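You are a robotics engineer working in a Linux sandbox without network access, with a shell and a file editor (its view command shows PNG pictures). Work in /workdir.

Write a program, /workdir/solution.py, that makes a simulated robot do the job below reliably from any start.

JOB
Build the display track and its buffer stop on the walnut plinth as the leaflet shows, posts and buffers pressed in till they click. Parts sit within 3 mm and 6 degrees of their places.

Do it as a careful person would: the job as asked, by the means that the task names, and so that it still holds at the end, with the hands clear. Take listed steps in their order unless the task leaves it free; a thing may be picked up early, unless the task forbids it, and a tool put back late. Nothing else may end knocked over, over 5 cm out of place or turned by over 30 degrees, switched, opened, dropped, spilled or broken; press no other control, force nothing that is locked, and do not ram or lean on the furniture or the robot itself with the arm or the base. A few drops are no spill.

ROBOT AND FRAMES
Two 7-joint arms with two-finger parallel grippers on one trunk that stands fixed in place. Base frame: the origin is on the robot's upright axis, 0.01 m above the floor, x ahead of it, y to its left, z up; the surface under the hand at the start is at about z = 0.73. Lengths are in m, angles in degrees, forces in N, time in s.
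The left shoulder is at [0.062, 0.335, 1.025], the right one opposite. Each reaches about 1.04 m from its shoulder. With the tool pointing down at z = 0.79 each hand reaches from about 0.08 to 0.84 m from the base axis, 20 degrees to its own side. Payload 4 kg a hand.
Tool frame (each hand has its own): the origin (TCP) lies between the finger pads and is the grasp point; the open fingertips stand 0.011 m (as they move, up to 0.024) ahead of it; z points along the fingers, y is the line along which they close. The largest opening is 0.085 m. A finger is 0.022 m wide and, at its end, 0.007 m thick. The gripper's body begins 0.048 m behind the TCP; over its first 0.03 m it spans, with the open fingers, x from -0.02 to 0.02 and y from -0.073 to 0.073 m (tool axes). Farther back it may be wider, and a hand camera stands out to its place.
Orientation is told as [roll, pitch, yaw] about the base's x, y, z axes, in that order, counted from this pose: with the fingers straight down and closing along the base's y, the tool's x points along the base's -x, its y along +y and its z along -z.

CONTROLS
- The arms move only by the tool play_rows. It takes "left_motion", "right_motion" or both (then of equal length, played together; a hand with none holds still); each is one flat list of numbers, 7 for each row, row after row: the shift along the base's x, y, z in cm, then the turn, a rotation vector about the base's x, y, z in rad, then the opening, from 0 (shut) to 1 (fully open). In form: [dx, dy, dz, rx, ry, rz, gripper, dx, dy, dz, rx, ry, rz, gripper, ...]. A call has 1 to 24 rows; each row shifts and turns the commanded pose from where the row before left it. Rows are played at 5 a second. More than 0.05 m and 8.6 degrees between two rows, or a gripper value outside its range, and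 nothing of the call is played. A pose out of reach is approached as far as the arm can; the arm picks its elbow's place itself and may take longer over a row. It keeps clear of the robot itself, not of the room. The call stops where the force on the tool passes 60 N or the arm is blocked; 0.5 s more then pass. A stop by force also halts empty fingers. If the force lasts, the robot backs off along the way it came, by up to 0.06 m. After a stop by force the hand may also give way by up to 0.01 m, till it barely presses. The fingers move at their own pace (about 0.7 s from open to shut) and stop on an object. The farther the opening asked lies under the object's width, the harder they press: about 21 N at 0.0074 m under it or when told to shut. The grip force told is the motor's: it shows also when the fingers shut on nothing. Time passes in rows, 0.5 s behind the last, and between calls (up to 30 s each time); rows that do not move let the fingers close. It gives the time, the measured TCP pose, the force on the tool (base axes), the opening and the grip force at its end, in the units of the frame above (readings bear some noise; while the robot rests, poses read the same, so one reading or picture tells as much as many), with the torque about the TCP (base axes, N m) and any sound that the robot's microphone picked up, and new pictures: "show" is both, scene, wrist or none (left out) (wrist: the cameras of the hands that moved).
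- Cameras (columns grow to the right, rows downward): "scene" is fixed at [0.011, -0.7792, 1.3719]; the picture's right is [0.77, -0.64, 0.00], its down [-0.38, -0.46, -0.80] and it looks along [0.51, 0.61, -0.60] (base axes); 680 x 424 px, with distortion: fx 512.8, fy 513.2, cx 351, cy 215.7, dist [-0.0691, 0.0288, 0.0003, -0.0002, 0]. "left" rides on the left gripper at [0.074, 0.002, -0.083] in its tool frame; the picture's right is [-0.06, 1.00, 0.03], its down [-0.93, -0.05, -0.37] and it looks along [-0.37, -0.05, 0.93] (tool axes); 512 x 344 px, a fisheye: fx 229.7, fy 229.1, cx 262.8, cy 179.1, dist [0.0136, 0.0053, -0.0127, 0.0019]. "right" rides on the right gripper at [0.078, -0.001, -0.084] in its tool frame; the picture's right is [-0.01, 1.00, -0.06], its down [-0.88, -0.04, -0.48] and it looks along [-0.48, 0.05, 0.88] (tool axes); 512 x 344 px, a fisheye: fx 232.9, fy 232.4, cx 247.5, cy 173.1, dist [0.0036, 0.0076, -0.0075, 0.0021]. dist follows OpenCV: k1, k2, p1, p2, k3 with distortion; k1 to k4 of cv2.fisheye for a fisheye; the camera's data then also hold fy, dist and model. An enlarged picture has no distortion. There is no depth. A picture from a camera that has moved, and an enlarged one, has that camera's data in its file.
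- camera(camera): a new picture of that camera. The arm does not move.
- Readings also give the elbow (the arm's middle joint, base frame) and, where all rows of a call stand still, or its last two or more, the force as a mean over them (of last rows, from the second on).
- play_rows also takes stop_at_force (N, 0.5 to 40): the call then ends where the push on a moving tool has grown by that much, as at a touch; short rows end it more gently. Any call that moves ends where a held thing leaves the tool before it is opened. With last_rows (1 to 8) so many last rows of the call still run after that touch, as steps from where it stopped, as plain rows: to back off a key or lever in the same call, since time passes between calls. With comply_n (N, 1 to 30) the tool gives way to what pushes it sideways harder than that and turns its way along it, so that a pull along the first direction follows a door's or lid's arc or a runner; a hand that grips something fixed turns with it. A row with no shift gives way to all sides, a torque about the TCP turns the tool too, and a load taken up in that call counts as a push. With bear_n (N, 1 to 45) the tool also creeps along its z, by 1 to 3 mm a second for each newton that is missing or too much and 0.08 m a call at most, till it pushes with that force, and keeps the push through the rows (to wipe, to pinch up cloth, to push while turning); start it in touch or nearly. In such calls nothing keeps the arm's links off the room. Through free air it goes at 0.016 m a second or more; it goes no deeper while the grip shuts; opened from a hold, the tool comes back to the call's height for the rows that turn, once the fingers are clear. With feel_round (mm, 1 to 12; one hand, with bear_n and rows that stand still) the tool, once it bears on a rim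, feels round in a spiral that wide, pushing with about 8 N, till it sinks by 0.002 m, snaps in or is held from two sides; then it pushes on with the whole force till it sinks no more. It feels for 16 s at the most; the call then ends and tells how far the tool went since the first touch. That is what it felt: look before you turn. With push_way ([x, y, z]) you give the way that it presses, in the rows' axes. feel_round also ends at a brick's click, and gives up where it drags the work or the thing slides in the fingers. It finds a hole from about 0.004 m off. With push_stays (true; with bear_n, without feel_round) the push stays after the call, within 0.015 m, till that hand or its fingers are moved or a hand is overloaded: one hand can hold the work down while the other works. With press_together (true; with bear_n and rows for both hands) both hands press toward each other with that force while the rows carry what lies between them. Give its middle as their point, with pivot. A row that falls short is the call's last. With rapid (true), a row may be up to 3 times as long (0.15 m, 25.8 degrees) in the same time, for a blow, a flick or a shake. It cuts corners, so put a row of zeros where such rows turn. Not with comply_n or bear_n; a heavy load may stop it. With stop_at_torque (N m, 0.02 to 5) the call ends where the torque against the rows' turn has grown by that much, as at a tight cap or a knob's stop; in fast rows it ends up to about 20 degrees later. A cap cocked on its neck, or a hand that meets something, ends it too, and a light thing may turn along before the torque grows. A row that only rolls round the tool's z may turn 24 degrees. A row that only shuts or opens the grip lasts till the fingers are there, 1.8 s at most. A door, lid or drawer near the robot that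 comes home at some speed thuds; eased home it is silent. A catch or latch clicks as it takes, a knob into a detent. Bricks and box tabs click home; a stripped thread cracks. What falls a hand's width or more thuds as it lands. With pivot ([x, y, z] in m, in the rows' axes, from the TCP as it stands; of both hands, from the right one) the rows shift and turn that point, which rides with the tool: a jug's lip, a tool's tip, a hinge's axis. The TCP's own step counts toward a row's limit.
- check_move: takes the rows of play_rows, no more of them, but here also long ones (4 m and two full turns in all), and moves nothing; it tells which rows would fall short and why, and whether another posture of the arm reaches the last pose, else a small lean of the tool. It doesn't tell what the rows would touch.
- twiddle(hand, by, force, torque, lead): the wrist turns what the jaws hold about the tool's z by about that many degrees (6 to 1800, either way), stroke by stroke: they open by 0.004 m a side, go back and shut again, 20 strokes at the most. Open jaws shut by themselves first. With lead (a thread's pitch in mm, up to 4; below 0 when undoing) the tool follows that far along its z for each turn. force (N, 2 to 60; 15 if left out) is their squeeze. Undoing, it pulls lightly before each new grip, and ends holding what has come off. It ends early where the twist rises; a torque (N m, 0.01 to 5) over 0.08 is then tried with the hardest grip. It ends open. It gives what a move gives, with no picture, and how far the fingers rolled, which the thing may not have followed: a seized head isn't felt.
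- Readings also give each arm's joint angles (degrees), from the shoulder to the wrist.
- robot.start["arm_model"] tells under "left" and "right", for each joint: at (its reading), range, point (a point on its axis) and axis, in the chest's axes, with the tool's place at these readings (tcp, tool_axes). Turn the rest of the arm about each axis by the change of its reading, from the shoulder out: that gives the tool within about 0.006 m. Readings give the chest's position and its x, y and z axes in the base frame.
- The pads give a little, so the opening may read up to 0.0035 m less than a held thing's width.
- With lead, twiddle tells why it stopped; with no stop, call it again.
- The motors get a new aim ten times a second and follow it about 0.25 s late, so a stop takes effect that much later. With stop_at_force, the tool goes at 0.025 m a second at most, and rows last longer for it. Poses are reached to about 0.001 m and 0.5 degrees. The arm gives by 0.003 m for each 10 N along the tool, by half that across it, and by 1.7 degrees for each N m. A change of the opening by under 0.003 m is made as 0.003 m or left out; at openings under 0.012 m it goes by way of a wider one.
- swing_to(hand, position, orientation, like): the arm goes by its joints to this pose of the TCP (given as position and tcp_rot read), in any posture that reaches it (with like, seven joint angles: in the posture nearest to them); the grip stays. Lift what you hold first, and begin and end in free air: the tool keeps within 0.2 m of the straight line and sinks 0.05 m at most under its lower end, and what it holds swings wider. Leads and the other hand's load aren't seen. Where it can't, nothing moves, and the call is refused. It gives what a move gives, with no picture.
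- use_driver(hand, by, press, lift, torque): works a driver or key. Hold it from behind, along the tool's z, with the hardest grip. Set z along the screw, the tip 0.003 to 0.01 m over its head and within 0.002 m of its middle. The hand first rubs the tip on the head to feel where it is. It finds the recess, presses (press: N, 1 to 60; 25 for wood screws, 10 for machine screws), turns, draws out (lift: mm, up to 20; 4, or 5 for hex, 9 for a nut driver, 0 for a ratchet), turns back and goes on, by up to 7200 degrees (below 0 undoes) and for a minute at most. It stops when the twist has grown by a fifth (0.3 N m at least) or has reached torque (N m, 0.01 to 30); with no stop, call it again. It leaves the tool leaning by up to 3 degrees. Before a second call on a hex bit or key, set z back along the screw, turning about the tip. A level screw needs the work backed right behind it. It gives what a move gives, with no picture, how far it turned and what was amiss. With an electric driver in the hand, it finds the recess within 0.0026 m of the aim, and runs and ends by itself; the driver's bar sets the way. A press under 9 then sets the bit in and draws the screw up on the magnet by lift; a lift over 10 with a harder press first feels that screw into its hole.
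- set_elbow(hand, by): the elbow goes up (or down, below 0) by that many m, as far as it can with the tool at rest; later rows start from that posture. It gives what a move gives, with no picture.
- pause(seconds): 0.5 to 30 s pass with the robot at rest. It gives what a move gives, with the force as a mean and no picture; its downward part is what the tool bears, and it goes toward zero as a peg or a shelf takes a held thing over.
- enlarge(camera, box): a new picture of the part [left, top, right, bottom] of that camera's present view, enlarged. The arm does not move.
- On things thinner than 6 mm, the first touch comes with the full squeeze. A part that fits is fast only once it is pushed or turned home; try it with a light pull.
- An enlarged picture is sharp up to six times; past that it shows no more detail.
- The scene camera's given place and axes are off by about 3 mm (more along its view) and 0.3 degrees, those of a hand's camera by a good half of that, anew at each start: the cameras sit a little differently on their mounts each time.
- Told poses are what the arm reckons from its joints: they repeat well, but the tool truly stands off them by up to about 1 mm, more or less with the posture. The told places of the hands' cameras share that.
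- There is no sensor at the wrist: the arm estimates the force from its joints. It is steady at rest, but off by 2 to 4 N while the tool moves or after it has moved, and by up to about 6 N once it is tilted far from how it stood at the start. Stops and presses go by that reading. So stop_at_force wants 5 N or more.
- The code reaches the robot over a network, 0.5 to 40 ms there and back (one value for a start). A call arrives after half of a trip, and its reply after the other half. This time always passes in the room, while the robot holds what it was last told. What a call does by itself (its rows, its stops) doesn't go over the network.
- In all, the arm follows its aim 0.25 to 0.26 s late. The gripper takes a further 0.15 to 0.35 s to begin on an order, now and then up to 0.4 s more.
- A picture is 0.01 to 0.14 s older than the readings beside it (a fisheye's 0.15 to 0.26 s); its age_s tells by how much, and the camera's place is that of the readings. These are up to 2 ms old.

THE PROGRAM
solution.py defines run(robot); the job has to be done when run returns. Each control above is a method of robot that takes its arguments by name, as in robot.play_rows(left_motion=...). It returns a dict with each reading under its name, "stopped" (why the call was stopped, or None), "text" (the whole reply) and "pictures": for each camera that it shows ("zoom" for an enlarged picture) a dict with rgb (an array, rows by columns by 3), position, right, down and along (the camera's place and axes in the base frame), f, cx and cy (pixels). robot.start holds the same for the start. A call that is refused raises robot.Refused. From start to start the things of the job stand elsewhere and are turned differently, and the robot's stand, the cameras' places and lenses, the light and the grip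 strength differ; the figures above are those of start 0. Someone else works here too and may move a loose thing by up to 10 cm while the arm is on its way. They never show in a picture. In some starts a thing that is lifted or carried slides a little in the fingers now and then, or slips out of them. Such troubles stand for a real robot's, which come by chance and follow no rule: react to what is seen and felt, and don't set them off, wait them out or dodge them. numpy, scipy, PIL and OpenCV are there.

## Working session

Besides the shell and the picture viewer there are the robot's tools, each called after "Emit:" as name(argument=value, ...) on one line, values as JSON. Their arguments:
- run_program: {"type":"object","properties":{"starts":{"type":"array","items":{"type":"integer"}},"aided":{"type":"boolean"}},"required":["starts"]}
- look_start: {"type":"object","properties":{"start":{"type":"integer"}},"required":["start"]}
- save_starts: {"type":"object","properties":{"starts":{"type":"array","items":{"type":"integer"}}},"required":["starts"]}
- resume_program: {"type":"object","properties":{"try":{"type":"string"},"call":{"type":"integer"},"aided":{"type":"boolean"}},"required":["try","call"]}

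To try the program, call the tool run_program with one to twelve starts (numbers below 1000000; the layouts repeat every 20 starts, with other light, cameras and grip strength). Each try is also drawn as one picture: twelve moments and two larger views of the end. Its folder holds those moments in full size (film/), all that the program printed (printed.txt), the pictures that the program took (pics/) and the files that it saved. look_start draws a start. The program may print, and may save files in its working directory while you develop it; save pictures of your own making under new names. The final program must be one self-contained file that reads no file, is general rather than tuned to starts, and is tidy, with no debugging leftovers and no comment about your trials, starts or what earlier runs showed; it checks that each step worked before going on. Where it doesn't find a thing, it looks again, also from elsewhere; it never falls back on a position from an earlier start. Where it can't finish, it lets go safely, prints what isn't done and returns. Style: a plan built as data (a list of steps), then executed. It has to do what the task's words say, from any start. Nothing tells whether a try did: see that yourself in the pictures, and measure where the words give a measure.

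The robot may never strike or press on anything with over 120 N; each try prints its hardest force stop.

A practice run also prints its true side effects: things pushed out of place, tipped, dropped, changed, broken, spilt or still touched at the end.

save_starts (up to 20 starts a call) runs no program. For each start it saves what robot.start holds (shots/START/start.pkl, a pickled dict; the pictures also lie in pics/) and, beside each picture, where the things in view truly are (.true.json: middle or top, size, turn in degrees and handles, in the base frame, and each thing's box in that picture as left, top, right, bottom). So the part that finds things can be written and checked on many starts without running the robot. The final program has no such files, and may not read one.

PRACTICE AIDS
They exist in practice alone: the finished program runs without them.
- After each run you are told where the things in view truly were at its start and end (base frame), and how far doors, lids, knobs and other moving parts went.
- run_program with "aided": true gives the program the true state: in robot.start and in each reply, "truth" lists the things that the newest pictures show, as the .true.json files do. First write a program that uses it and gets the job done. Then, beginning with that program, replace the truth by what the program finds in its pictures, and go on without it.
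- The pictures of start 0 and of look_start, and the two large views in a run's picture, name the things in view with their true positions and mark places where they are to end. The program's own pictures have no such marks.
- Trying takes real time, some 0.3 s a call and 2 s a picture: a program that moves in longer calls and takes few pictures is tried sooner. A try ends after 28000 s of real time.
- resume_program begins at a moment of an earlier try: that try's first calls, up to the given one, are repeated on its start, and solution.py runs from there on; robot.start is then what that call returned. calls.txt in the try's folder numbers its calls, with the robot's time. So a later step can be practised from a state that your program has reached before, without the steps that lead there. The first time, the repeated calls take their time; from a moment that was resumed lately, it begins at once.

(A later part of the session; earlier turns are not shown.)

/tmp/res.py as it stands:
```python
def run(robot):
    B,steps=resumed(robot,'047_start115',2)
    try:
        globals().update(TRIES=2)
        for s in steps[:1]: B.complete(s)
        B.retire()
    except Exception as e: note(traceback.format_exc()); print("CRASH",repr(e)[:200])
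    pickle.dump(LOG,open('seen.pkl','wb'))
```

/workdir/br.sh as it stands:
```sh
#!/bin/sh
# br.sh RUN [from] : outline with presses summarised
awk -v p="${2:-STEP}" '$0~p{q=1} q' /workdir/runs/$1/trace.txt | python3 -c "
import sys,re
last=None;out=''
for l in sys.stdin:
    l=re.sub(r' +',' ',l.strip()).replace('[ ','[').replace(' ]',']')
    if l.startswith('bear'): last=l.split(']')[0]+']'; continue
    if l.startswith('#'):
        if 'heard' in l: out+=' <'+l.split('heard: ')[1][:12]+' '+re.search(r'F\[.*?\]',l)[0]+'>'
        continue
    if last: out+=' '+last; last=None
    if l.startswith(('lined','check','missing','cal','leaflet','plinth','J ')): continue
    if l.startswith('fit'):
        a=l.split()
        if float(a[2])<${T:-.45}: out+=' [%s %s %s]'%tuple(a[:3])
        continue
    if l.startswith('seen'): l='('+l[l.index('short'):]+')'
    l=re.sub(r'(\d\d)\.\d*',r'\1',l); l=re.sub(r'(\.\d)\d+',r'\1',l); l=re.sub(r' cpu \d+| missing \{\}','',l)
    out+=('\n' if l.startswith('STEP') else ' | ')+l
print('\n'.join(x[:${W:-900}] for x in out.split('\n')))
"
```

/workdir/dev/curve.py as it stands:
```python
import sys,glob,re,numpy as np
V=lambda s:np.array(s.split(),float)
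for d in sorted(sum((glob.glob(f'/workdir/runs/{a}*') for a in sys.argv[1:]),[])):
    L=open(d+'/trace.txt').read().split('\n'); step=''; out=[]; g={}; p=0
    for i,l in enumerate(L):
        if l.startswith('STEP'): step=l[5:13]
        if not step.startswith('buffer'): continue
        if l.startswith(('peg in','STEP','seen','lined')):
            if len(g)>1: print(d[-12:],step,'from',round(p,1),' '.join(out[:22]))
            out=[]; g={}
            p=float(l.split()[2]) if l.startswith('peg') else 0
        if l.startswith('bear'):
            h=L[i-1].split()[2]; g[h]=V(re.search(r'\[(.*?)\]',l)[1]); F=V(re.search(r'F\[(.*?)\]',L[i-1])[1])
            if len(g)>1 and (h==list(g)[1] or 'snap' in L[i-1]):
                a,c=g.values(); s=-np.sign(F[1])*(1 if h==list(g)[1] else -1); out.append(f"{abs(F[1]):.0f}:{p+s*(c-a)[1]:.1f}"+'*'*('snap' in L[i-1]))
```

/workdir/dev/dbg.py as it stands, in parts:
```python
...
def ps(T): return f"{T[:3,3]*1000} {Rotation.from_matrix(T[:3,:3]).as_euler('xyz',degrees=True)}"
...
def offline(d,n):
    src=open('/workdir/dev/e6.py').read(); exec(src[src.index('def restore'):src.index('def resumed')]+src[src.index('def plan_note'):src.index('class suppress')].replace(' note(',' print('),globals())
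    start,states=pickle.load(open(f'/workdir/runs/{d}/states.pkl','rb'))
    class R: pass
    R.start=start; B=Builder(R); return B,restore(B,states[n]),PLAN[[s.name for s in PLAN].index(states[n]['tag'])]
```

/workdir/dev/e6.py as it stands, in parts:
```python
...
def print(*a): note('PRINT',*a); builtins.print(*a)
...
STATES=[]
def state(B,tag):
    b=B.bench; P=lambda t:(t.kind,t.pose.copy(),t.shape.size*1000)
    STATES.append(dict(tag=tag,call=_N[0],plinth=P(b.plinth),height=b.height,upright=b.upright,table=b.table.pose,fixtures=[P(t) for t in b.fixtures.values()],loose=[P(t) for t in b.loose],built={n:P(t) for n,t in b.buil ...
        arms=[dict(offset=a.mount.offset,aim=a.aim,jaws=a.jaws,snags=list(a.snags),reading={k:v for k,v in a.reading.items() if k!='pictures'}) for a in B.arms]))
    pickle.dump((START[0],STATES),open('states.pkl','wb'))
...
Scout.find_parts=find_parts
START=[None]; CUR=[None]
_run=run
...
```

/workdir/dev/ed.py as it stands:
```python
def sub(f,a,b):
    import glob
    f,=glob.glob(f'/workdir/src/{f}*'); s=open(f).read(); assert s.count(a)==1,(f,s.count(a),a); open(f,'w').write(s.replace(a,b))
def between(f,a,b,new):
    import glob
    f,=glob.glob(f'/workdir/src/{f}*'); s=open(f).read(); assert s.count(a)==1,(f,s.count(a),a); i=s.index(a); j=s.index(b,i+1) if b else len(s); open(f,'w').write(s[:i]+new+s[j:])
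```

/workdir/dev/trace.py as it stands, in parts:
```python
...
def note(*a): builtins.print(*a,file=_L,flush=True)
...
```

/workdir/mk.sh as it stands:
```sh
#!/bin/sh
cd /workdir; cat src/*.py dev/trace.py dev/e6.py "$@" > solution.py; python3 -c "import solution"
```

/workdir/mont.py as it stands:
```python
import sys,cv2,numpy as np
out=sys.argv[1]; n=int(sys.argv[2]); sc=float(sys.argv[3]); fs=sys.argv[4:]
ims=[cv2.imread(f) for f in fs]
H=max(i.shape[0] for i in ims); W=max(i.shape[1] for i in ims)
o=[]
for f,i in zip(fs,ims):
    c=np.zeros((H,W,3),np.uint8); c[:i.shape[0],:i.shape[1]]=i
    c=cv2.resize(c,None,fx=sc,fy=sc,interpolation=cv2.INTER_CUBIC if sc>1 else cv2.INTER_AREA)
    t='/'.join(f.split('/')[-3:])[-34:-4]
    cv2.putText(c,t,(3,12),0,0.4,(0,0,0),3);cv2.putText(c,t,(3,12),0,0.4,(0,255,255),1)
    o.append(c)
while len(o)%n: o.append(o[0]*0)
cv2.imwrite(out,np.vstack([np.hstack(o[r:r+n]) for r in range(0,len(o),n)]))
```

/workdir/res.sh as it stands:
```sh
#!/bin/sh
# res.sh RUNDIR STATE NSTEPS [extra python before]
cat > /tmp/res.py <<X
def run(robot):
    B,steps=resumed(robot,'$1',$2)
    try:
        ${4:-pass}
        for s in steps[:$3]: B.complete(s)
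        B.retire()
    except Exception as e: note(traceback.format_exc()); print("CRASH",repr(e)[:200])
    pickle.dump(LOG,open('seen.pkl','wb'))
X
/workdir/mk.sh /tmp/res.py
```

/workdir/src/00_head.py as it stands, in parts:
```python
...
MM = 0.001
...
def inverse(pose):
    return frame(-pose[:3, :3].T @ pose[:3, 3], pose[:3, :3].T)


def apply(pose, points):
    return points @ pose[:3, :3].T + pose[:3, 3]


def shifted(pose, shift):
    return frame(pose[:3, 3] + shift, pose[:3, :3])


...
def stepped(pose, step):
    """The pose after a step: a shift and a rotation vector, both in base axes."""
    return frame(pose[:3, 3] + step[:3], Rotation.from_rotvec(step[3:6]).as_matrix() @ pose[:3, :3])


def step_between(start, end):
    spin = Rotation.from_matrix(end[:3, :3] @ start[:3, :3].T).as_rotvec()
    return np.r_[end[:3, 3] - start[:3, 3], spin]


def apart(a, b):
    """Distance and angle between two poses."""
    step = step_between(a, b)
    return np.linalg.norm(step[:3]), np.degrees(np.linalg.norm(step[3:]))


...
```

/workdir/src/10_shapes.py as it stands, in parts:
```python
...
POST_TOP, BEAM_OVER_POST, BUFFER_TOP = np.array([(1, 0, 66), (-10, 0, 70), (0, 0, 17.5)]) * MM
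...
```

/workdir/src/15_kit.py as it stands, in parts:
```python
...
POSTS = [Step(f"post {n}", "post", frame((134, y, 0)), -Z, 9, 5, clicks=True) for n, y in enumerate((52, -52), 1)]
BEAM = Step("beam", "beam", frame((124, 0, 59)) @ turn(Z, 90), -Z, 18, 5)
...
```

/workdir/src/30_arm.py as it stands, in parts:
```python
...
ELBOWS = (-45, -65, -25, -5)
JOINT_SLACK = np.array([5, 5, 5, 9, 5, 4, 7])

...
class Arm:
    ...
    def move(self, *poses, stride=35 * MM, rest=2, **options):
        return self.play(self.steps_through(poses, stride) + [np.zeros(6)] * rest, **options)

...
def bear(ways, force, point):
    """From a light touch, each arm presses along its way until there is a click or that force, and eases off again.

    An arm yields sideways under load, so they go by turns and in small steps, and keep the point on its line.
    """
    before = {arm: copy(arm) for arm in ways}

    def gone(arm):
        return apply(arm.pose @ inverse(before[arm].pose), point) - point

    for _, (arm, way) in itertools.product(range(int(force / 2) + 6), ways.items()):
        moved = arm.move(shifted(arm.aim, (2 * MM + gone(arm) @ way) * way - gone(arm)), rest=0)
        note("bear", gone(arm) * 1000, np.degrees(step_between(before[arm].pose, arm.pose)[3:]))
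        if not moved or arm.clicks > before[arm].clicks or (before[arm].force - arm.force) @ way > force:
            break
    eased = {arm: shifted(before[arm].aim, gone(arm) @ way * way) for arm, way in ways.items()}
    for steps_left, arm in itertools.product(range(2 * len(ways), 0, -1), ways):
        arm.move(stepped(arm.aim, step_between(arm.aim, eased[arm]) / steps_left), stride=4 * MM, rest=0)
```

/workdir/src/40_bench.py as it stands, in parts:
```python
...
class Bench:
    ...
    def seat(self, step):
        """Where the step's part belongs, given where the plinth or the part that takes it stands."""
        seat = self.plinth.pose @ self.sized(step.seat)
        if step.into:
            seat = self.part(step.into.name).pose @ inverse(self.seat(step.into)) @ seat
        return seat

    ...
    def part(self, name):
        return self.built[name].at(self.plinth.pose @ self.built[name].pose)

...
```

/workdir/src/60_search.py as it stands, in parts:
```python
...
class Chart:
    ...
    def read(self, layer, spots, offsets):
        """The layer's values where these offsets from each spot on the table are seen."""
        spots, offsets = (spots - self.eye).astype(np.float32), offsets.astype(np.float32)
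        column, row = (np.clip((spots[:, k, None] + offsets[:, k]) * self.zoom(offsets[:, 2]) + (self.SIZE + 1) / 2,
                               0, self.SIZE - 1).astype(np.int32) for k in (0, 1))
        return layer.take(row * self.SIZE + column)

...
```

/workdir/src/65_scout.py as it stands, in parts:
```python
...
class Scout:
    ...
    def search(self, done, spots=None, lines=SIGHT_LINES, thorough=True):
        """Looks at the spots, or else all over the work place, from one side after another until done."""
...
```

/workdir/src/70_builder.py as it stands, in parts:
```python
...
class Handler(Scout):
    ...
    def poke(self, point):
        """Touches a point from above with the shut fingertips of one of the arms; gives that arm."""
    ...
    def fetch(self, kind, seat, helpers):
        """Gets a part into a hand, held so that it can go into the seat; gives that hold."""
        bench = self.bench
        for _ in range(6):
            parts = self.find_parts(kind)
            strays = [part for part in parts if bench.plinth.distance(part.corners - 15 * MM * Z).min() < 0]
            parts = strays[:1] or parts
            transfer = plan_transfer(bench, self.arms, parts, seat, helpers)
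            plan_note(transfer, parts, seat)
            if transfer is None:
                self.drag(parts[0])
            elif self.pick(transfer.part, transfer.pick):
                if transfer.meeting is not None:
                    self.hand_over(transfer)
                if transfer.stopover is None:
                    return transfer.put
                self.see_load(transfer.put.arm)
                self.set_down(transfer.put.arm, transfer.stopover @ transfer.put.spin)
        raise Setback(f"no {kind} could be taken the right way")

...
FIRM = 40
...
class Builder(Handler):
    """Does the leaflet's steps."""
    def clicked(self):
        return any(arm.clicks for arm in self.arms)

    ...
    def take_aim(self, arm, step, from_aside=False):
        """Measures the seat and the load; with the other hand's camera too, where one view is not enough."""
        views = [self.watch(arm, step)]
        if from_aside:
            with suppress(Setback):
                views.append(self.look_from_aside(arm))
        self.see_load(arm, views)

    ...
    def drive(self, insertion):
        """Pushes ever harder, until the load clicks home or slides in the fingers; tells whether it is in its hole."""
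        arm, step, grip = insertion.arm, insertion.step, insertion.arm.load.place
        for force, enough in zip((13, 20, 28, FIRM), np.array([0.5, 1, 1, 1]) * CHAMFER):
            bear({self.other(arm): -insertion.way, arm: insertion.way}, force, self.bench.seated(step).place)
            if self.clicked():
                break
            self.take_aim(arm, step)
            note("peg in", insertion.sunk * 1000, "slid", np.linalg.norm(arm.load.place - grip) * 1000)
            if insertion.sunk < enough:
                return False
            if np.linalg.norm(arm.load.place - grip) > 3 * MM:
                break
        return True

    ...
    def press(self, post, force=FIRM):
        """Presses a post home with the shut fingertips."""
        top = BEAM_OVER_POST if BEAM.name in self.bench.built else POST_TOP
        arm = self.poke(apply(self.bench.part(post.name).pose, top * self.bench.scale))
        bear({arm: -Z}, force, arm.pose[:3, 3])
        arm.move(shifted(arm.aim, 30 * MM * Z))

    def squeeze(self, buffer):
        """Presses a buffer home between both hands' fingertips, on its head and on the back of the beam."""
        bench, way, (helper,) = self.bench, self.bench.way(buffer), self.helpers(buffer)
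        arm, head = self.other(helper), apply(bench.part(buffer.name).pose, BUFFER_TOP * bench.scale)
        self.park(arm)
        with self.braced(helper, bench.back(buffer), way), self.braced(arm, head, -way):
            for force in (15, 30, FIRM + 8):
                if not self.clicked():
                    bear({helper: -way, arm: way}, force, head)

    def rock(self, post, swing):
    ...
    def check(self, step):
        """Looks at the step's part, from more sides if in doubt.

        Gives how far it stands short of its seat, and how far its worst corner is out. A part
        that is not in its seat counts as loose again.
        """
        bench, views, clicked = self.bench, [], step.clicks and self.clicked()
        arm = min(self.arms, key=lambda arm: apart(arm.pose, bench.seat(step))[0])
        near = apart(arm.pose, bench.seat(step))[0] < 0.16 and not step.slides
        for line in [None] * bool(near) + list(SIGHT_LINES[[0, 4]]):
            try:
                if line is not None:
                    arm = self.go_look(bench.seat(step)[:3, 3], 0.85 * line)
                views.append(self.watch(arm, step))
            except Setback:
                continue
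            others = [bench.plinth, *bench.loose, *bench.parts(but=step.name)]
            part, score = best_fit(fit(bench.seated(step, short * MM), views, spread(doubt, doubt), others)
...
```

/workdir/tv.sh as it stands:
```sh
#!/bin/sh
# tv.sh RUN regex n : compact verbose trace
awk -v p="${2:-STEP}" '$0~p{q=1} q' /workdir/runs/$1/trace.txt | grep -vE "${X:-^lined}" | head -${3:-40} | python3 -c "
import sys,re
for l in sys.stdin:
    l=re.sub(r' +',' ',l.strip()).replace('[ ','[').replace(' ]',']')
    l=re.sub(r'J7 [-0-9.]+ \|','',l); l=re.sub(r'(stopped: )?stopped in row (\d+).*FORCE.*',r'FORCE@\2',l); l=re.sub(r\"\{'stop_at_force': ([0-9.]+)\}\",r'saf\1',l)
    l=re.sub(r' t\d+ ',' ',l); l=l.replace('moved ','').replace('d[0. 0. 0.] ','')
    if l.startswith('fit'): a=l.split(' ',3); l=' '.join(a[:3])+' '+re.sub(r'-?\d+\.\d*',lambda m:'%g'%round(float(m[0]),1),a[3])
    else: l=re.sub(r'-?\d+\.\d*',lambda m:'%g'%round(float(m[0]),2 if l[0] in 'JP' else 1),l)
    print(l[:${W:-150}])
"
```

```bash
cd /workdir && W=1500 ./br.sh 048_start115; X='^lined|^fit|^#' ./tv.sh 048_start115 STEP 80 | cut -c1-60 | paste - - ; grep -n "def spread" -A14 src/00_head.py
```

```text
STEP buffer 1 call 505 state 0 [fit5 buffer 0.29] [fit7 buffer 0.34] [fit13 buffer 0.30] | (short 5.2 off 0.8) <snap F[-3.8 30.1 8.7]> bear [0.5 0.2 -0.2] [fit23 beam 0.39] [fit25 beam 0.20] | (short 0.4 off 0.6)
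STEP buffer 1 call 505 state 0 cpu 1 missing {}	#507 l n18 d[-293.4 456.7 -13.7] -> [320.1 499.9 970.4] F[0.
#509 r n16 d[335.7 326.5 20.4] -> [654.9 -174.1 991.3] F[-0.	#510 r n7 -> [654.9 -174.2 991.5] F[-0.2 -0.1 -0.5] w85.1 g0
fit1 work 0.46 [-0.2 0.9 0.6] [0.3 0.2 -0.1]	fit2 work 0.47 [1.9 1.2 0.7] [0.3 0.3 -0.1]
fit3 beam 0.45 [0.3 -0 0.1] [0.1 0 -0.1]	fit4 beam 0.90 [2.4 0.3 0.3] [0 -0 -0.1]
fit5 buffer 0.29 [-0.7 1 -0] [-0 -0 0.3]	fit6 buffer 0.50 [-1.1 4.8 -1] [-2.6 -0.4 2.3]
fit7 buffer 0.34 [-0.7 0.4 -0.2] [-0.1 -0 0.2]	fit8 buffer 0.51 [-0.8 2.8 -1.1] [-2.5 -0.4 2.3]
fit9 buffer 0.54 [-0.5 1 -0.2] [-0.2 -0.1 1.3]	fit10 buffer 0.52 [-0.5 0.9 -1.2] [-2.4 -0.4 2.3]
fit11 buffer 0.57 [-0.3 -0.8 -0.3] [0.1 0 1.2]	fit12 buffer 0.53 [-0.2 -1.1 -1.4] [-2.4 -0.4 2.3]
fit13 buffer 0.30 [-0.6 -0.9 -0.2] [0.1 0 0.1]	fit14 buffer 0.52 [0 -3 -1.5] [-2.2 -0.3 2.2]
seen buffer 1 [-0.3 -0.4 5.2] [1.2 0.1 0] short 5.2 off 0.8	#512 r n7 -> [654.9 -174.2 991.5] F[-0.2 -0.1 -0.4] w0 g21.2
#514 r n23 d[24.6 -7.1 -173.5] -> [680.4 -181 817.9] F[1.4 -	#515 r n5 d[-2.5 17.1 -10] -> [677.7 -163.9 807.9] F[0.8 -1.
#516 r n4 d[-1.9 7.1 0.2] saf8 -> [675.5 -156.6 808.2] F[1.1	#517 l n7 -> [320.1 499.9 970.5] F[-0.4 1.3 0.7] w0 g18.6 
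#519 l n22 d[342.1 -544.4 -152.1] -> [662.4 -44.7 818] F[-0.	#520 l n4 d[2.5 -17.1 -10] -> [664.9 -62 808.3] F[-0.6 2.5 1
#521 l n4 d[0.9 -7.1 0] saf8 -> [665.8 -68.5 807.9] F[-0.8 2	#522 r n1 d[-0.3 2 0] -> [675.8 -155.8 807.6] F[0.5 -2.5 -3.
bear [0.3 0.8 -0.6] [-0 0.1 -0]	#523 l n1 d[0.3 -2 -0] -> [666.7 -69.6 808] F[-1.2 3.9 1.2] 
bear [0.9 -1.1 0.1] [0 0 0]	#524 r n1 d[-0.7 1.9 0.6] -> [675.5 -155.7 807.7] F[1.5 -4.7
bear [0.1 0.9 -0.6] [-0.1 -0 -0.1]	#525 l n1 d[-0.4 -2.1 -0.1] -> [666.5 -69.9 807.7] F[-1.2 7.
bear [0.8 -1.4 -0.2] [0.1 0 0.1]	#526 r n1 d[-0.5 1.9 0.6] -> [675.5 -155.7 808.1] F[1.5 -7.2
bear [0.1 0.9 -0.3] [-0.2 0 -0.1]	#527 l n1 d[-0.2 -2.1 0.2] -> [666.7 -69.7 807.6] F[-1.4 8.4
bear [0.9 -1.2 -0.3] [0.1 0.1 0.1]	#528 r n1 d[-0.5 1.9 0.3] -> [675.3 -155.7 808.6] F[2.1 -9.6
bear [0 0.9 0.1] [-0.3 0 -0.2]	#529 l n1 d[-0.5 -2.1 0.3] -> [666.4 -69.7 807.8] F[-2.2 11.
bear [0.7 -1.2 -0.2] [0.3 0.1 0.3]	#530 r n1 d[-0.5 2 -0.1] -> [675.1 -155.6 808.7] F[3.3 -11.6
bear [0.1 1 0.1] [-0.4 -0.1 -0.5]	#531 l n1 d[-0.3 -2.1 0.2] -> [667.1 -69.8 807.9] F[-3.2 13.
bear [1.5 -1.3 -0.1] [0.3 0.1 0.4]	#532 r n1 d[-0.6 1.9 -0.1] -> [675.2 -155.5 808.3] F[2.3 -14
bear [0.1 1.1 -0.3] [-0.4 -0 -0.4]	#533 l n1 d[-1 -2.2 0.1] -> [667.1 -69.8 807.5] F[-1.9 15.7 
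bear [1.6 -1.2 -0.6] [0.4 0.1 0.6]	#534 r n1 d[-0.6 1.9 0.3] -> [674.8 -155.5 808.4] F[2.7 -16.
bear [-0.1 1.1 -0.4] [-0.6 -0.1 -0.6]	#535 r n1 d[0.9 -3.1 -0.5] -> [674.9 -155.5 808.4] F[1.4 -12
#536 l n1 d[0.6 2.8 -0.2] -> [666.9 -69.7 807.5] F[-2.1 12.9	#537 r n1 d[0.9 -3.1 -0.5] -> [674.9 -155.7 808.3] F[1.4 -8.
#538 l n1 d[0.6 2.8 -0.2] -> [666.6 -69.7 807.4] F[-0.9 9.9 	#539 r n1 d[0.9 -3.1 -0.5] -> [675.2 -155.9 808.2] F[-0.5 -6
#540 l n1 d[0.6 2.8 -0.2] -> [666.8 -69.8 808.4] F[-1.3 7.2 	#541 r n1 d[0.9 -3.1 -0.5] -> [676.1 -156.1 807.6] F[-0.3 -2
#542 l n1 d[0.6 2.8 -0.2] -> [666 -69.5 808.4] F[-1.2 3.8 0.	#543 r n1 d[-0.3 2 0] -> [675.8 -155.4 807.7] F[-0.7 -3.8 -3
bear [-0.2 0.7 -0] [-0.1 0 -0.1]	#544 l n1 d[0.3 -2 -0] -> [666.7 -70.1 808.3] F[-2.2 6.6 1.6
bear [0.8 -0.6 -0.1] [0.1 0.1 0.1]	#545 r n1 d[-0.2 2 0] -> [676 -155.5 807.7] F[0 -6 -3.5] w0 
bear [0.1 0.6 -0] [-0.1 0 -0.2]	#546 l n1 d[-0.4 -2.1 0.1] -> [666.9 -70.1 808.1] F[-2.9 8.7
bear [1 -0.6 -0.4] [0.2 0.1 0.3]	#547 r n1 d[-0.5 1.9 0] -> [676.1 -155.5 807.8] F[0.8 -8.1 -
bear [0.3 0.6 -0] [-0.2 0 -0.3]	#548 l n1 d[-0.7 -2.1 0.4] -> [666.9 -70.1 808] F[-2.2 11.2 
bear [1.1 -0.6 -0.5] [0.3 0.1 0.5]	#549 r n1 d[-0.7 1.9 0] -> [676 -155.5 807.8] F[1.6 -10.4 -3
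bear [0.4 0.6 -0.1] [-0.3 -0.1 -0.5]	#550 l n1 d[-0.7 -2.1 0.5] -> [666.8 -70.2 808.1] F[-2.3 12.
bear [1.1 -0.6 -0.5] [0.4 0.2 0.6]	#551 r n1 d[-0.8 1.9 0.1] -> [675.7 -155.4 807.8] F[2.2 -12.
bear [0.2 0.8 -0.2] [-0.4 -0.1 -0.6]	#552 l n1 d[-0.7 -2.1 0.5] -> [666.7 -70.2 808] F[-3.1 15.5 
90:def spread(shift, degrees):
91-    """Uncertainty of a pose along and about the base axes, from mm and degrees."""
92-    return np.r_[np.ones(3) * shift * MM, np.ones(3) * np.radians(degrees)]
93-
94-
95-def sliding(shift, degrees):
96-    """Uncertainty of a pose that can only slide and turn on a plane across the third axis."""
97-    return spread(np.array([shift, shift, 0.6]), np.array([0.3, 0.3, degrees]))
98-
99-
100-def around(points, margin):
101-    return np.vstack([points + side * margin for side in (X, -X, Y, -Y)])
102-
103-
104-def thinned(rows, count):
```

```bash
cd /workdir && export OMP_NUM_THREADS=1 && python3 - <<'E'
exec(open('dev/ed.py').read())
sub('70','''            for force in (15, 30, FIRM + 8):
                if not self.clicked():
                    bear({helper: -way, arm: way}, force, head)
''','''            bear({helper: -way, arm: way}, FIRM + 8, head)
''')
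E
./res.sh 032_start116 11 3 "globals().update(TRIES=3)"
```

```text
(no output)
```

Emit:
resume_program(try="032_start116", call=385)

```text
start 116: the program ran to its end; ended at 838 s after 308 calls; force stops 0; side effects: none; picture: runs/049_start116/film.png
truly, at the start (base frame, m): walnut track plinth middle [0.625, 0.082, 0.75], turned -76.0 degrees; oak sleeper middle [0.455, 0.174, 0.748], turned 180.0 degrees; oak sleeper middle [0.437, 0.315, 0.748], turned -88.0 degrees; oak sleeper middle [0.424, 0.395, 0.748], turned 85.0 degrees; oak sleeper middle [0.549, 0.263, 0.748], turned 104.0 degrees; oak sleeper middle [0.537, 0.461, 0.748], turned 138.0 degrees; oak sleeper middle [0.648, 0.355, 0.748], turned 83.0 degrees; black rail middle [0.474, -0.034, 0.755], turned -68.0 degrees; black rail middle [0.507, -0.02, 0.755], turned -68.0 degrees; red stop beam middle [0.572, -0.357, 0.747], turned 48.0 degrees; brass stop lantern middle [0.609, -0.226, 0.758], turned 172.0 degrees; buffer stop post middle [0.69, -0.265, 0.783], turned 108.0 degrees; buffer stop post middle [0.741, -0.248, 0.783], turned 108.0 degrees; black buffer middle [0.567, -0.189, 0.748], turned -29.0 degrees; black buffer middle [0.575, -0.26, 0.749], turned -22.0 degrees; grooved rail holder middle [0.491, -0.027, 0.747], turned -68.0 degrees
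truly, at the end (base frame, m): walnut track plinth middle [0.629, 0.086, 0.75], turned -78.0 degrees; oak sleeper middle [0.636, 0.052, 0.763], turned -78.0 degrees; oak sleeper middle [0.601, 0.216, 0.763], turned -78.0 degrees; oak sleeper middle [0.61, 0.175, 0.763], turned 102.0 degrees; oak sleeper middle [0.618, 0.134, 0.763], turned 102.0 degrees; oak sleeper middle [0.645, 0.011, 0.763], turned 102.0 degrees; oak sleeper middle [0.628, 0.093, 0.763], turned 102.0 degrees; black rail middle [0.589, 0.106, 0.773], turned -78.0 degrees; black rail middle [0.657, 0.12, 0.773], turned -78.0 degrees; red stop beam middle [0.654, -0.029, 0.818], turned -168.0 degrees; brass stop lantern middle [0.609, -0.226, 0.758], turned 172.0 degrees; buffer stop post middle [0.706, -0.029, 0.787], turned -78.0 degrees; buffer stop post middle [0.608, -0.049, 0.787], turned -78.0 degrees; black buffer middle [0.68, -0.013, 0.819], turned 16.0 degrees; black buffer middle [0.575, -0.26, 0.749], turned -22.0 degrees; display track leaflet middle [0.814, 0.066, 0.869], turned -78.0 degrees
buffer 1: no hand can reach there
buffer 1: no hand can reach there
buffer 1: no hand can reach there
CRASH Setback('buffer 1 failed 3 times')
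```

```bash
cd /workdir && W=2500 ./br.sh 049_start116 | cut -c1-2500 | head -3; python3 dev/curve.py 049
```

```text
STEP buffer 1 call 385 state 0 | PLAN buffer at [565 -189 747] up [0.9 0. 0.1] left lean 4 c12 -> left lean 15 c10 | peg in 0.9 bear [0.87 -0. -0.07] | peg in 2.3 slid 0.3 bear [1.09 -2.61 -0.43] | peg in 3.2 slid 1.4 bear [-0.53 5.02 -0.22] [fit20 buffer 0.32] | peg in 14 slid 2.4 bear [0.79 0.14 0.37] [fit27 buffer 0.37] | peg in 14 slid 4.5 [fit30 work 0.41] [fit31 work 0.42] [fit34 buffer 0.38] [fit36 buffer 0.38] [fit42 buffer 0.33] | (short 4.2 off 2.3) bear [0.56 0.48 -0.01] [fit48 buffer 0.00] [fit49 buffer 0.00] [fit50 buffer 0.00] [fit51 buffer 0.00] [fit52 buffer 0.00] [fit53 buffer 0.00] [fit54 buffer 0.00] [fit55 buffer 0.00] [fit56 buffer 0.00] [fit57 buffer 0.00] | (short 0.0 off 0.0) [fit61 buffer 0.21] [fit63 buffer 0.29] [fit69 buffer 0.28] | (short 5.5 off 1.5) <snap stops s F[-10. 35.4 0.8]> bear [0.85 -5.88 3.5] | PRINT buffer 1: no hand can reach there
STEP buffer 1 call 688 state 1 | PRINT buffer 1: no hand can reach there
049_start116 buffer 1 from 1.0 6:1.4 8:1.4 10:1.9 11:2.1 14:2.7
049_start116 buffer 1 from 2.4 7:2.9 8:2.8 11:2.7 14:2.8 16:2.8 18:3.1 19:4.9 19:5.1 22:5.2 23:5.9
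049_start116 buffer 1 from 3.3 5:4.1 8:4.2 11:4.6 14:4.6 15:4.5 18:4.5 20:4.7 22:4.8 24:4.9 24:7.2 23:10.3 26:11.3 27:11.6 28:11.5
049_start116 buffer 1 from 15.0 6:15.5 9:15.5 12:15.7 14:15.7 17:15.8 19:15.9 22:15.9 24:16.0 26:16.3 28:16.2 29:16.6 29:16.5 29:16.6 28:19.1 29:19.2 29:19.2
049_start116 buffer 1 from 0 2:1.3 5:1.7 8:2.2 9:2.2 12:2.5 15:2.3 17:2.4 19:2.6 22:2.8 24:2.9 27:3.1 29:3.0 32:3.0 33:3.0 36:3.1 38:3.3 40:3.0 43:3.2 44:3.1
049_start116 buffer 1 from 0 3:1.7 7:2.0 9:2.0 11:2.3 13:2.3 15:3.0 17:2.7 20:2.6 22:3.2 24:2.9 26:2.9 29:3.1 31:3.2 33:3.5 36:3.4 35:7.2*
```

```bash
cd /workdir && python3 mont.py /tmp/m.png 4 0.7 runs/049_start116/f0{15,21,28,41,46,48,60,66}.jpg; grep -n "snap" -B22 -A22 runs/049_start116/trace.txt | sed 's/  */ /g' | cut -c1-170 | grep -v '^[0-9]*-fit'
```

```text
482- #657 t801 r n1 d[-0.99 1.83 0.09] -> [685.7 -55.4 821.6] F[ 6.9 -21.5 4.1] w0.0 g23.7 J7 79.7 | stops so far: 2
483-bear [ 0.46 1.35 -0.12] [-0.34 -0.33 -1.43]
484- #658 t802 l n1 d[-0.42 -2.15 0.14] -> [669.9 28.7 821.2] F[-6.3 26.1 -1.3] w0.0 g23.6 J7 134.1 | stops so far: 2
485-bear [ 1.07 -1.53 -0.16] [0.97 0.23 1.1 ]
486- #659 t802 r n1 d[-1.17 1.78 0.1 ] -> [685.5 -55.3 822. ] F[ 7.5 -24.5 3.8] w0.0 g23.6 J7 79.5 | stops so far: 2
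487-bear [0.35 1.46 0.28] [-0.33 -0.38 -1.52]
488- #660 t803 l n1 d[-0.24 -2.11 0.18] -> [669.9 28.6 820.7] F[-8.1 28.8 -1.6] w0.0 g23.4 J7 134.0 | stops so far: 2
489-bear [ 1.08 -1.62 -0.75] [1.15 0.33 1.11]
490- #661 t804 r n1 d[-1.1 1.8 -0.3] -> [685.5 -55.3 822. ] F[ 9.7 -25.8 4. ] w0.0 g23.6 J7 79.0 | stops so far: 2
491-bear [0.67 1.5 0.17] [-0.42 -0.45 -1.81]
492- #662 t805 l n1 d[-0.23 -2.1 0.77] -> [669.8 28.5 820.7] F[-8.8 31. -2. ] w0.0 g24.1 J7 133.8 | stops so far: 2
493-bear [ 1.02 -1.7 -0.79] [1.24 0.41 1.23]
494- #663 t805 r n1 d[-1.41 1.73 -0.2 ] -> [685.3 -55.3 822.1] F[ 9.7 -28.5 4.2] w0.0 g23.6 J7 78.9 | stops so far: 2
495-bear [0.58 1.52 0.27] [-0.42 -0.45 -1.91]
496- #664 t806 l n1 d[-0.16 -2.08 0.82] -> [670. 28.2 820.7] F[-8.4 32.6 -3.1] w0.0 g23.5 J7 133.6 | stops so far: 2
497-bear [ 1.26 -1.98 -0.88] [1.43 0.46 1.33]
498- #665 t807 r n1 d[-1.32 1.75 -0.3 ] -> [685.1 -55.6 821.9] F[ 10.9 -31. 4.9] w0.0 g24.3 J7 78.5 | stops so far: 2
499-bear [0.59 1.25 0.07] [-0.42 -0.45 -2.11]
500- #666 t808 l n1 d[-0.33 -2.12 0.91] -> [669.9 28. 820.7] F[-9.5 35.5 -2.5] w0.0 g23.9 J7 133.6 | stops so far: 2
501-bear [ 1.21 -2.17 -0.93] [1.53 0.48 1.43]
502- #667 t808 r n1 d[-1.28 1.76 -0.09] -> [684.9 -55.6 822. ] F[ 11.7 -32.1 4.8] w0.0 g24.5 J7 78.3 | stops so far: 2
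503-bear [0.6 1.27 0.07] [-0.5 -0.52 -2.29]
504: #668 t809 l n1 d[-0.23 -2.1 0.96] -> [669.5 24.3 824.9] F[-10. 35.4 0.8] w0.0 g24.0 J7 133.6 | heard: snap stops so far: 2
505-bear [ 0.85 -5.88 3.5 ] [1.08 0.21 1.49]
506- #669 t810 r n3 d[ 4.09 -6.99 0.37] -> [684.1 -55.9 821.5] F[ 7.4 -27. 3.9] w0.0 g24.0 J7 79.3 | stops so far: 2
507- #670 t811 l n2 d[ 1.27 6.96 -1.77] -> [669.7 23.8 824.8] F[-6.9 26.5 0.2] w0.0 g24.4 J7 133.9 | stops so far: 2
508- #671 t812 r n3 d[ 4.09 -6.99 0.37] -> [684.6 -56. 821.4] F[ 4.4 -19. 3.9] w0.0 g24.1 J7 80.3 | stops so far: 2
509- #672 t813 l n2 d[ 1.27 6.96 -1.77] -> [670.5 23.8 824.5] F[-5.1 18.4 0.2] w0.0 g24.3 J7 134.1 | stops so far: 2
510- #673 t814 r n3 d[ 4.09 -6.99 0.37] -> [685.3 -56.8 821.3] F[ 3.1 -9.9 2.1] w0.0 g24.5 J7 81.1 | stops so far: 2
511- #674 t815 l n2 d[ 1.27 6.96 -1.77] -> [671.1 23.9 823.9] F[-3.1 9.9 0.6] w0.0 g24.2 J7 134.3 | stops so far: 2
512- #675 t816 r n3 d[ 4.09 -6.99 0.37] -> [687. -56.6 821.1] F[ 0.6 -2.5 3. ] w0.0 g23.6 J7 82.2 | stops so far: 2
513- #676 t817 l n2 d[ 1.27 6.96 -1.77] -> [670.7 24.6 820.2] F[-0.3 1.3 -0.8] w0.0 g27.5 J7 134.4 | stops so far: 2
514- #677 t819 l n8 d[-12.01 52.62 22.39] -> [659.4 77.7 843.8] F[ 0.5 -0.1 -2.7] w0.0 g27.2 J7 136.9 | stops so far: 2
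515- #678 t821 r n8 d[ 12.01 -52.62 22.61] -> [ 698.7 -107.4 844.8] F[0.8 1. 0.7] w0.0 g27.5 J7 85.0 | stops so far: 2
516-PRINT buffer 1: no hand can reach there
517- #679 t822 l n1 d[0. 0. 0.] -> [659.5 77.6 843.7] F[ 0.6 -0.1 -2.7] w0.0 g27.5 J7 136.8 | stops so far: 2
518- #680 t823 r n1 d[0. 0. 0.] -> [ 698.4 -107.7 844.6] F[0.6 1.4 0.7] w0.0 g27.6 J7 85.0 | stops so far: 2
519- check: right hand would fall short: row 20, 21, 22, 23, 24 (row 20: joint 6, 7 at its end (1 is at the shoulder); short by 0.018 m and 6.0 degrees; another posture o
520- #683 t828 r n24 d[-336.36 -348.71 120.68] -> [ 362.8 -455.7 964.7] F[0.4 1.6 1.4] w0.0 g27.0 J7 -77.4 | stops so far: 2
521- #684 t830 r n5 d[-42.04 -43.59 15.09] -> [ 320.6 -498.6 979.4] F[-0.6 -0.1 1.1] w0.0 g27.0 J7 -86.2 | stops so far: 2
522- #686 t832 l n10 d[-13.68 75.41 149.24] -> [645.5 152.6 993. ] F[ 0.8 -0.8 -1.6] w0.0 g27.6 J7 97.2 | stops so far: 2
523- #687 t835 l n7 d[0. 0. 0.] -> [645.5 152.6 993.2] F[ 0.8 -0.8 -1.5] w85.1 g0.1 J7 97.2 | stops so far: 2
524- fit71 work 0.71 moved [0.57 0.16 1. ] [-0.13 0.27 -0.79]
525-STEP buffer 1 call 688 state 1 cpu 7 missing {}
526-PRINT buffer 1: no hand can reach there
```

View /tmp/m.png

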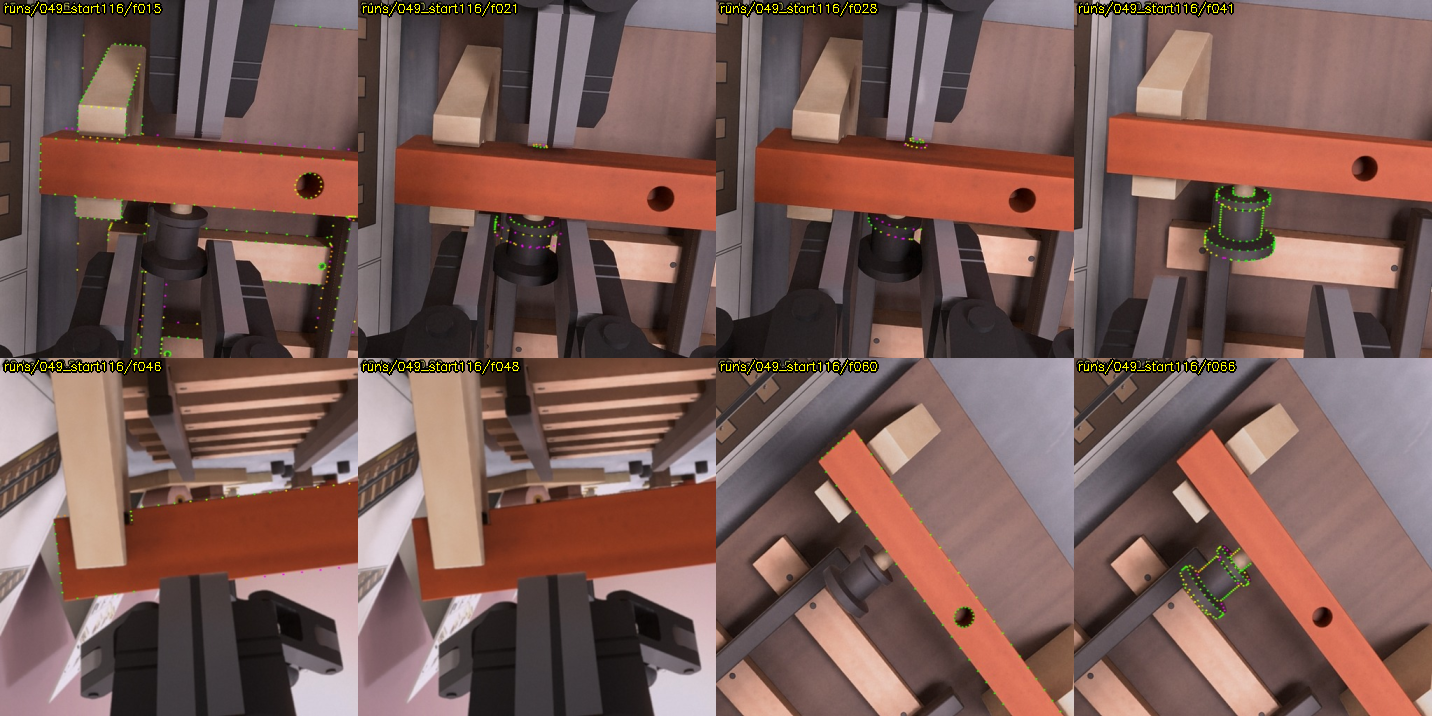

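```bash
cd /workdir && export OMP_NUM_THREADS=1 && python3 - <<'E'
exec(open('dev/dbg.py').read())
B,b,step=offline('049_start116',1)
print(ps(inverse(b.seat(BEAM))@b.part('beam').pose), ps(inverse(b.seat(POSTS[0]))@b.part('post 1').pose), BEAM_OVER_POST,b.scale)
E
grep -E "^ *fit.*(beam|work)" runs/049_start116/trace.txt | sed 's/  */ /g' | tail -16
```

```text
[-1.31  0.79  2.45] [-0.66 -1.38 -0.43] [ 0. -0.  0.] [ 0.  0. -0.] [-0.01  0.    0.07] 0.9523414368716342
 fit24 work 0.48 moved [0.51 2.51 0.29] [-0.26 0.15 -0.32]
 fit25 beam 0.51 moved [-0.55 0.79 0.9 ] [-0.38 -0.43 -0.04]
 fit26 beam 0.49 moved [-0.65 0.91 0.72] [-0.03 -0.1 0.03]
 fit30 work 0.41 moved [ 2.41 -1.78 0.59] [0.39 0.39 0.23]
 fit31 work 0.42 moved [ 2.4 -1.8 0.63] [0.39 0.4 0.24]
 fit32 beam 0.54 moved [ 0.25 -0.3 0.32] [-0.93 -0.32 0.1 ]
 fit33 beam 0.51 moved [ 0.19 -0.13 0.22] [-0.08 -0.03 0.16]
 fit44 work 0.53 moved [ 0.52 -1.54 0.84] [ 0.06 -0.01 -0.09]
 fit45 work 0.52 moved [ 0.44 -1.26 0.8 ] [ 0.08 0. -0.07]
 fit46 beam 0.55 moved [-1.07 0.02 -0.28] [ 0.14 -0.6 0.21]
 fit47 beam 0.46 moved [-1.14 1.08 -0.52] [ 0.01 -0. 0.2 ]
 fit58 work 0.56 moved [-0.8 1.78 0.66] [0.2 0.26 0. ]
 fit59 work 0.56 moved [-0.79 1.78 0.67] [0.21 0.26 0. ]
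 fit60 beam 0.93 moved [ 0.08 -0.2 0.08] [ 0.04 0.02 -0.44]
 fit71 work 0.71 moved [0.57 0.16 1. ] [-0.13 0.27 -0.79]
 fit72 work 0.71 moved [-0.18 0.16 0.78] [-0.15 0.27 0.04]
```

```bash
cd /workdir && export OMP_NUM_THREADS=1 && python3 - <<'E'
exec(open('dev/ed.py').read())
sub('30','''        moved = arm.move(shifted(arm.aim, (2 * MM + gone(arm) @ way) * way - gone(arm)), rest=0)
''','''        spin = TWIST_BACK * step_between(arm.pose, before[arm].pose)[3:]
        shift = (2 * MM + gone(arm) @ way) * way - gone(arm) - np.cross(spin, point - arm.pose[:3, 3])
        moved = arm.move(stepped(arm.aim, np.r_[shift, spin]), rest=0)
''')
sub('30','''JOINT_SLACK =''','''TWIST_BACK = 0.6
JOINT_SLACK =''')
sub('70','''        top = BEAM_OVER_POST if BEAM.name in self.bench.built else POST_TOP
        arm = self.poke(apply(self.bench.part(post.name).pose, top * self.bench.scale))
''','''        bench = self.bench
        pose, top = bench.part(post.name).pose, POST_TOP
        if BEAM.name in bench.built:
            pose, top = bench.seat(replace(post, into=BEAM)), BEAM_OVER_POST
        arm = self.poke(apply(pose, top * bench.scale))
''')
sub('70','''        arm = min(self.arms, key=lambda arm: apart(arm.pose, bench.seat(step))[0])
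        near = apart(arm.pose, bench.seat(step))[0] < 0.16 and not step.slides
''','''        arm = min(self.arms, key=lambda arm: apart(arm.pose, bench.seat(step))[0] + 0.2 * arm.pose[2, 2])
        near = apart(arm.pose, bench.seat(step))[0] < 0.16 and arm.pose[2, 2] < -0.75 and not step.slides
''')
sub('70','''            if self.clicked():
                break
            self.take_aim(arm, step)
            note("peg in", insertion.sunk * 1000, "slid"''','''            if self.clicked() or insertion.short < -MM:
                break
            self.take_aim(arm, step)
            note("peg in", insertion.sunk * 1000, "slid"''')
s=open('dev/e6.py').read()
s=s.replace("START=[None]; CUR","""_sq=Builder.squeeze
def _squeeze(B,step):
    note(f'SQUEEZE call {_N[0]} state {len(STATES)}'); state(B,step.name); return _sq(B,step)
Builder.squeeze=_squeeze
START=[None]; CUR""")
open('dev/e6.py','w').write(s)
E
./res.sh 032_start116 11 3 "globals().update(TRIES=3)"
```

```text
(no output)
```

Emit:
resume_program(try="032_start116", call=385)

```text
start 116: the program ran to its end; ended at 1036 s after 450 calls; force stops 0; side effects: none; picture: runs/050_start116/film.png
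truly, at the start (base frame, m): walnut track plinth middle [0.625, 0.082, 0.75], turned -76.0 degrees; oak sleeper middle [0.455, 0.174, 0.748], turned 180.0 degrees; oak sleeper middle [0.437, 0.315, 0.748], turned -88.0 degrees; oak sleeper middle [0.424, 0.395, 0.748], turned 85.0 degrees; oak sleeper middle [0.549, 0.263, 0.748], turned 104.0 degrees; oak sleeper middle [0.537, 0.461, 0.748], turned 138.0 degrees; oak sleeper middle [0.648, 0.355, 0.748], turned 83.0 degrees; black rail middle [0.474, -0.034, 0.755], turned -68.0 degrees; black rail middle [0.507, -0.02, 0.755], turned -68.0 degrees; red stop beam middle [0.572, -0.357, 0.747], turned 48.0 degrees; brass stop lantern middle [0.609, -0.226, 0.758], turned 172.0 degrees; buffer stop post middle [0.69, -0.265, 0.783], turned 108.0 degrees; buffer stop post middle [0.741, -0.248, 0.783], turned 108.0 degrees; black buffer middle [0.567, -0.189, 0.748], turned -29.0 degrees; black buffer middle [0.575, -0.26, 0.749], turned -22.0 degrees; grooved rail holder middle [0.491, -0.027, 0.747], turned -68.0 degrees
truly, at the end (base frame, m): walnut track plinth middle [0.621, 0.085, 0.75], turned -77.0 degrees; oak sleeper middle [0.629, 0.052, 0.763], turned -77.0 degrees; oak sleeper middle [0.591, 0.215, 0.763], turned -77.0 degrees; oak sleeper middle [0.601, 0.174, 0.763], turned 103.0 degrees; oak sleeper middle [0.61, 0.134, 0.763], turned 103.0 degrees; oak sleeper middle [0.638, 0.011, 0.763], turned 103.0 degrees; oak sleeper middle [0.619, 0.093, 0.763], turned 103.0 degrees; black rail middle [0.581, 0.105, 0.773], turned -77.0 degrees; black rail middle [0.648, 0.12, 0.773], turned -77.0 degrees; red stop beam middle [0.647, -0.03, 0.816], turned -167.0 degrees; brass stop lantern middle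 [0.647, -0.03, 0.836], turned -55.0 degrees; buffer stop post middle [0.698, -0.028, 0.787], turned -77.0 degrees; buffer stop post middle [0.601, -0.05, 0.787], turned -77.0 degrees; black buffer middle [0.673, -0.013, 0.816], turned 13.0 degrees; black buffer middle [0.617, -0.026, 0.816], turned -167.0 degrees; black pin cap middle [0.356, 0.515, 0.748], turned -72.0 degrees
```

```bash
cd /workdir && W=2000 T=.37 ./br.sh 050_start116 | head -6; python3 dev/curve.py 050
```

```text
STEP buffer 1 call 385 state 0 | PLAN buffer at [565 -189 747] up [0.9 0. 0.1] left lean 4 c12 -> left lean 15 c10 | peg in 0.6 bear [0.59 0.21 0.09] | peg in 2.3 slid 0.1 bear [1.44 -1.98 -0.92] | peg in 3.7 slid 1.2 bear [-0.73 1.77 -0.55] [fit19 work 0.20] | peg in 2.8 slid 3.0 [fit26 buffer 0.31] [fit34 buffer 0.26] | (short 3.9 off 3.1) | SQUEEZE call 509 state 1 <snap stops s F[-8.1 30.4 1.3]> bear [0. 0.3 -0.3] | (short 1.8 off 0.8) [fit56 beam 0.14] [fit58 beam 0.12] | (short -0.2 off 1.0)
STEP buffer 2 call 595 state 2 | PLAN buffer at [574 -260 748] up [0.9 -0. 0.1] right lean 4 c2 -> right lean 4 c4 STOP [484 95 753] [0. -78 0.] | FOUND state 3 | PLAN buffer at [479 95 747] up [0.9 -0. 0.1] left lean 11 c7 -> left lean 0 c7 [fit65 beam 0.00] [fit66 beam 0.00] | NO ROUTE right [495 -91 972] [179 51 -150] [639 -92 828] [-180 60 -76] [fit74 beam 0.00] [fit75 beam 0.00] | peg in 1.3 bear [1.06 0. -0.11] [fit79 beam 0.00] [fit80 beam 0.00] | peg in 3.9 slid 0.4 bear [-0.59 0.79 -0.24] [fit85 beam 0.00] [fit86 beam 0.00] | peg in 4.8 slid 1.4 bear [2.08 -6.2 -0.65] [fit89 work 0.33] [fit90 work 0.34] [fit93 buffer 0.21] [fit95 buffer 0.24] [fit99 buffer 0.36] [fit101 buffer 0.23] | (short 5.0 off 2.4) | SQUEEZE call 742 state 4 <snap stops s F[11.7 -26.2 4.6]> bear [0.1 0.4 -0.3] [fit113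 beam 0.16] | (short 0.1 off 0.7)
STEP lantern call 812 state 5 | PLAN lantern at [609 -226 758] up [0. -0. 1.] right lean 0 c0 -> right lean 0 c0 | (short 0.0 off 0.2)
050_start116 buffer 1 from 0.7 5:1.0 7:1.3 9:1.5 10:2.3 12:2.8
050_start116 buffer 1 from 2.3 6:2.5 8:2.2 11:2.4 13:2.6 15:2.7 17:2.8 18:4.1 20:4.4 22:4.6
050_start116 buffer 1 from 3.8 4:4.3 6:4.7 9:4.5 11:4.3 14:4.4 16:4.3 19:4.7 21:5.1 22:5.5 24:5.2 25:5.5 25:5.5 24:5.3 25:5.1 1:7.3
050_start116 buffer 1 from 0 4:1.1 7:1.2 9:1.4 10:1.6 13:1.5 15:1.7 17:1.8 19:1.9 22:1.9 24:2.1 27:2.2 30:2.3 32:2.3 30:6.0*
050_start116 buffer 2 from 1.3 5:1.5 7:2.0 9:2.7 12:2.9 12:4.0
050_start116 buffer 2 from 4.0 4:4.8 7:5.0 10:5.1 12:4.9 14:5.0 16:5.1 18:5.9 20:6.7
050_start116 buffer 2 from 4.8 4:5.1 7:5.4 10:5.6 12:5.4 14:5.3 16:5.3 19:6.8 20:8.0 20:10.0 20:13.1 24:13.4 26:13.5 29:13.7
050_start116 buffer 2 from 0 3:1.8 6:1.9 8:2.2 11:2.7 13:2.4 16:2.5 18:2.6 21:2.8 24:2.9 25:2.9 28:3.1 31:3.4 26:4.6*
```

```bash
cd /workdir && grep -n "fit19 " -B52 runs/050_start116/trace.txt | sed 's/  */ /g' | cut -d- -f2- | python3 -c "
import sys,re
L=[l.strip() for l in sys.stdin]
for a,b in zip(L,L[1:]):
    if b.startswith('bear'): print(a.split()[0],a.split()[2],re.search(r'F\[.*?\]',a)[0],b[5:])
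"; python3 mont.py /tmp/m.png 4 0.7 runs/050_start116/f0{14,20,21,65}.jpg
```

```text
#475 l F[-5.7 13.7 1.6] [-0.11 0.3 0.26] [ 0.03 0.31 -0.07]
#476 r F[ 5.7 -12. 0.3] [ 0.69 1.01 -0.05] [-0.23 0.1 -0.14]
#477 l F[-6.9 16.3 2.7] [0.53 0.43 0.11] [0.12 0.33 0.03]
#478 r F[ 7.7 -12.8 -0.4] [ 0.95 1.05 -0.41] [-0.3 -0.03 -0.51]
#479 l F[-7. 18.6 2.5] [ 0.29 0.13 -1.4 ] [ 0.44 -0.09 0.15]
#480 r F[ 8.2 -15.3 -0.7] [ 0.6 0.96 -0.32] [ 0.17 -0.27 -0.42]
#481 l F[-8.1 20.7 1.5] [ 0.59 -0.4 -1.25] [0.27 0.17 0.28]
#482 r F[ 9.3 -17.9 -1.6] [0.33 0.67 0.24] [ 0.22 -0.05 -0.47]
#483 l F[-8.6 22.1 0.8] [ 0.9 -1.05 -1.2 ] [0.17 0.14 0.08]
#484 r F[ 9.8 -19.8 0.7] [0.05 0.4 0.85] [-0.27 0.24 -0.08]
#485 l F[-8.9 24.2 0.2] [ 0.84 -1.09 -1.3 ] [0.36 0.19 0.18]
#486 r F[ 10.5 -22.9 1.3] [0.08 0.51 0.94] [ 0.22 -0.05 0.03]
#487 l F[-10.5 25.1 -0.7] [ 0.87 -1.21 -1.15] [ 0.31 -0.02 0.12]
#488 r F[ 9.4 -26.1 3.4] [0.21 0.84 0.9 ] [-0.01 0.05 -0.31]
#489 l F[-8.7 25.1 -2.4] [ 1.13 -0.91 -1.35] [ 0.73 -0.02 0.05]
#490 r F[ 10.7 -26.6 2.5] [0.57 2.03 1.04] [-0.03 -0.27 -0.23]
#491 l F[-8.1 24.5 -2.4] [ 0.68 0.44 -0.8 ] [ 0.99 0.15 -0.18]
#492 r F[ 10.8 -27.1 3.9] [-0.45 3.22 0.54] [ 0.22 -0.05 -0.07]
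#493 l F[-8.4 24.6 -3.2] [-0.05 1.88 -1.45] [ 1.11 0.08 -0.05]
#494 r F[ 11.2 -26.4 4. ] [-1.45 5.29 -0.1 ] [-0.03 0.1 0.07]
#495 l F[ 0.1 0.7 -0.1] [-0.73 1.77 -0.55] [ 1.19 -0.2 -0.38]
```

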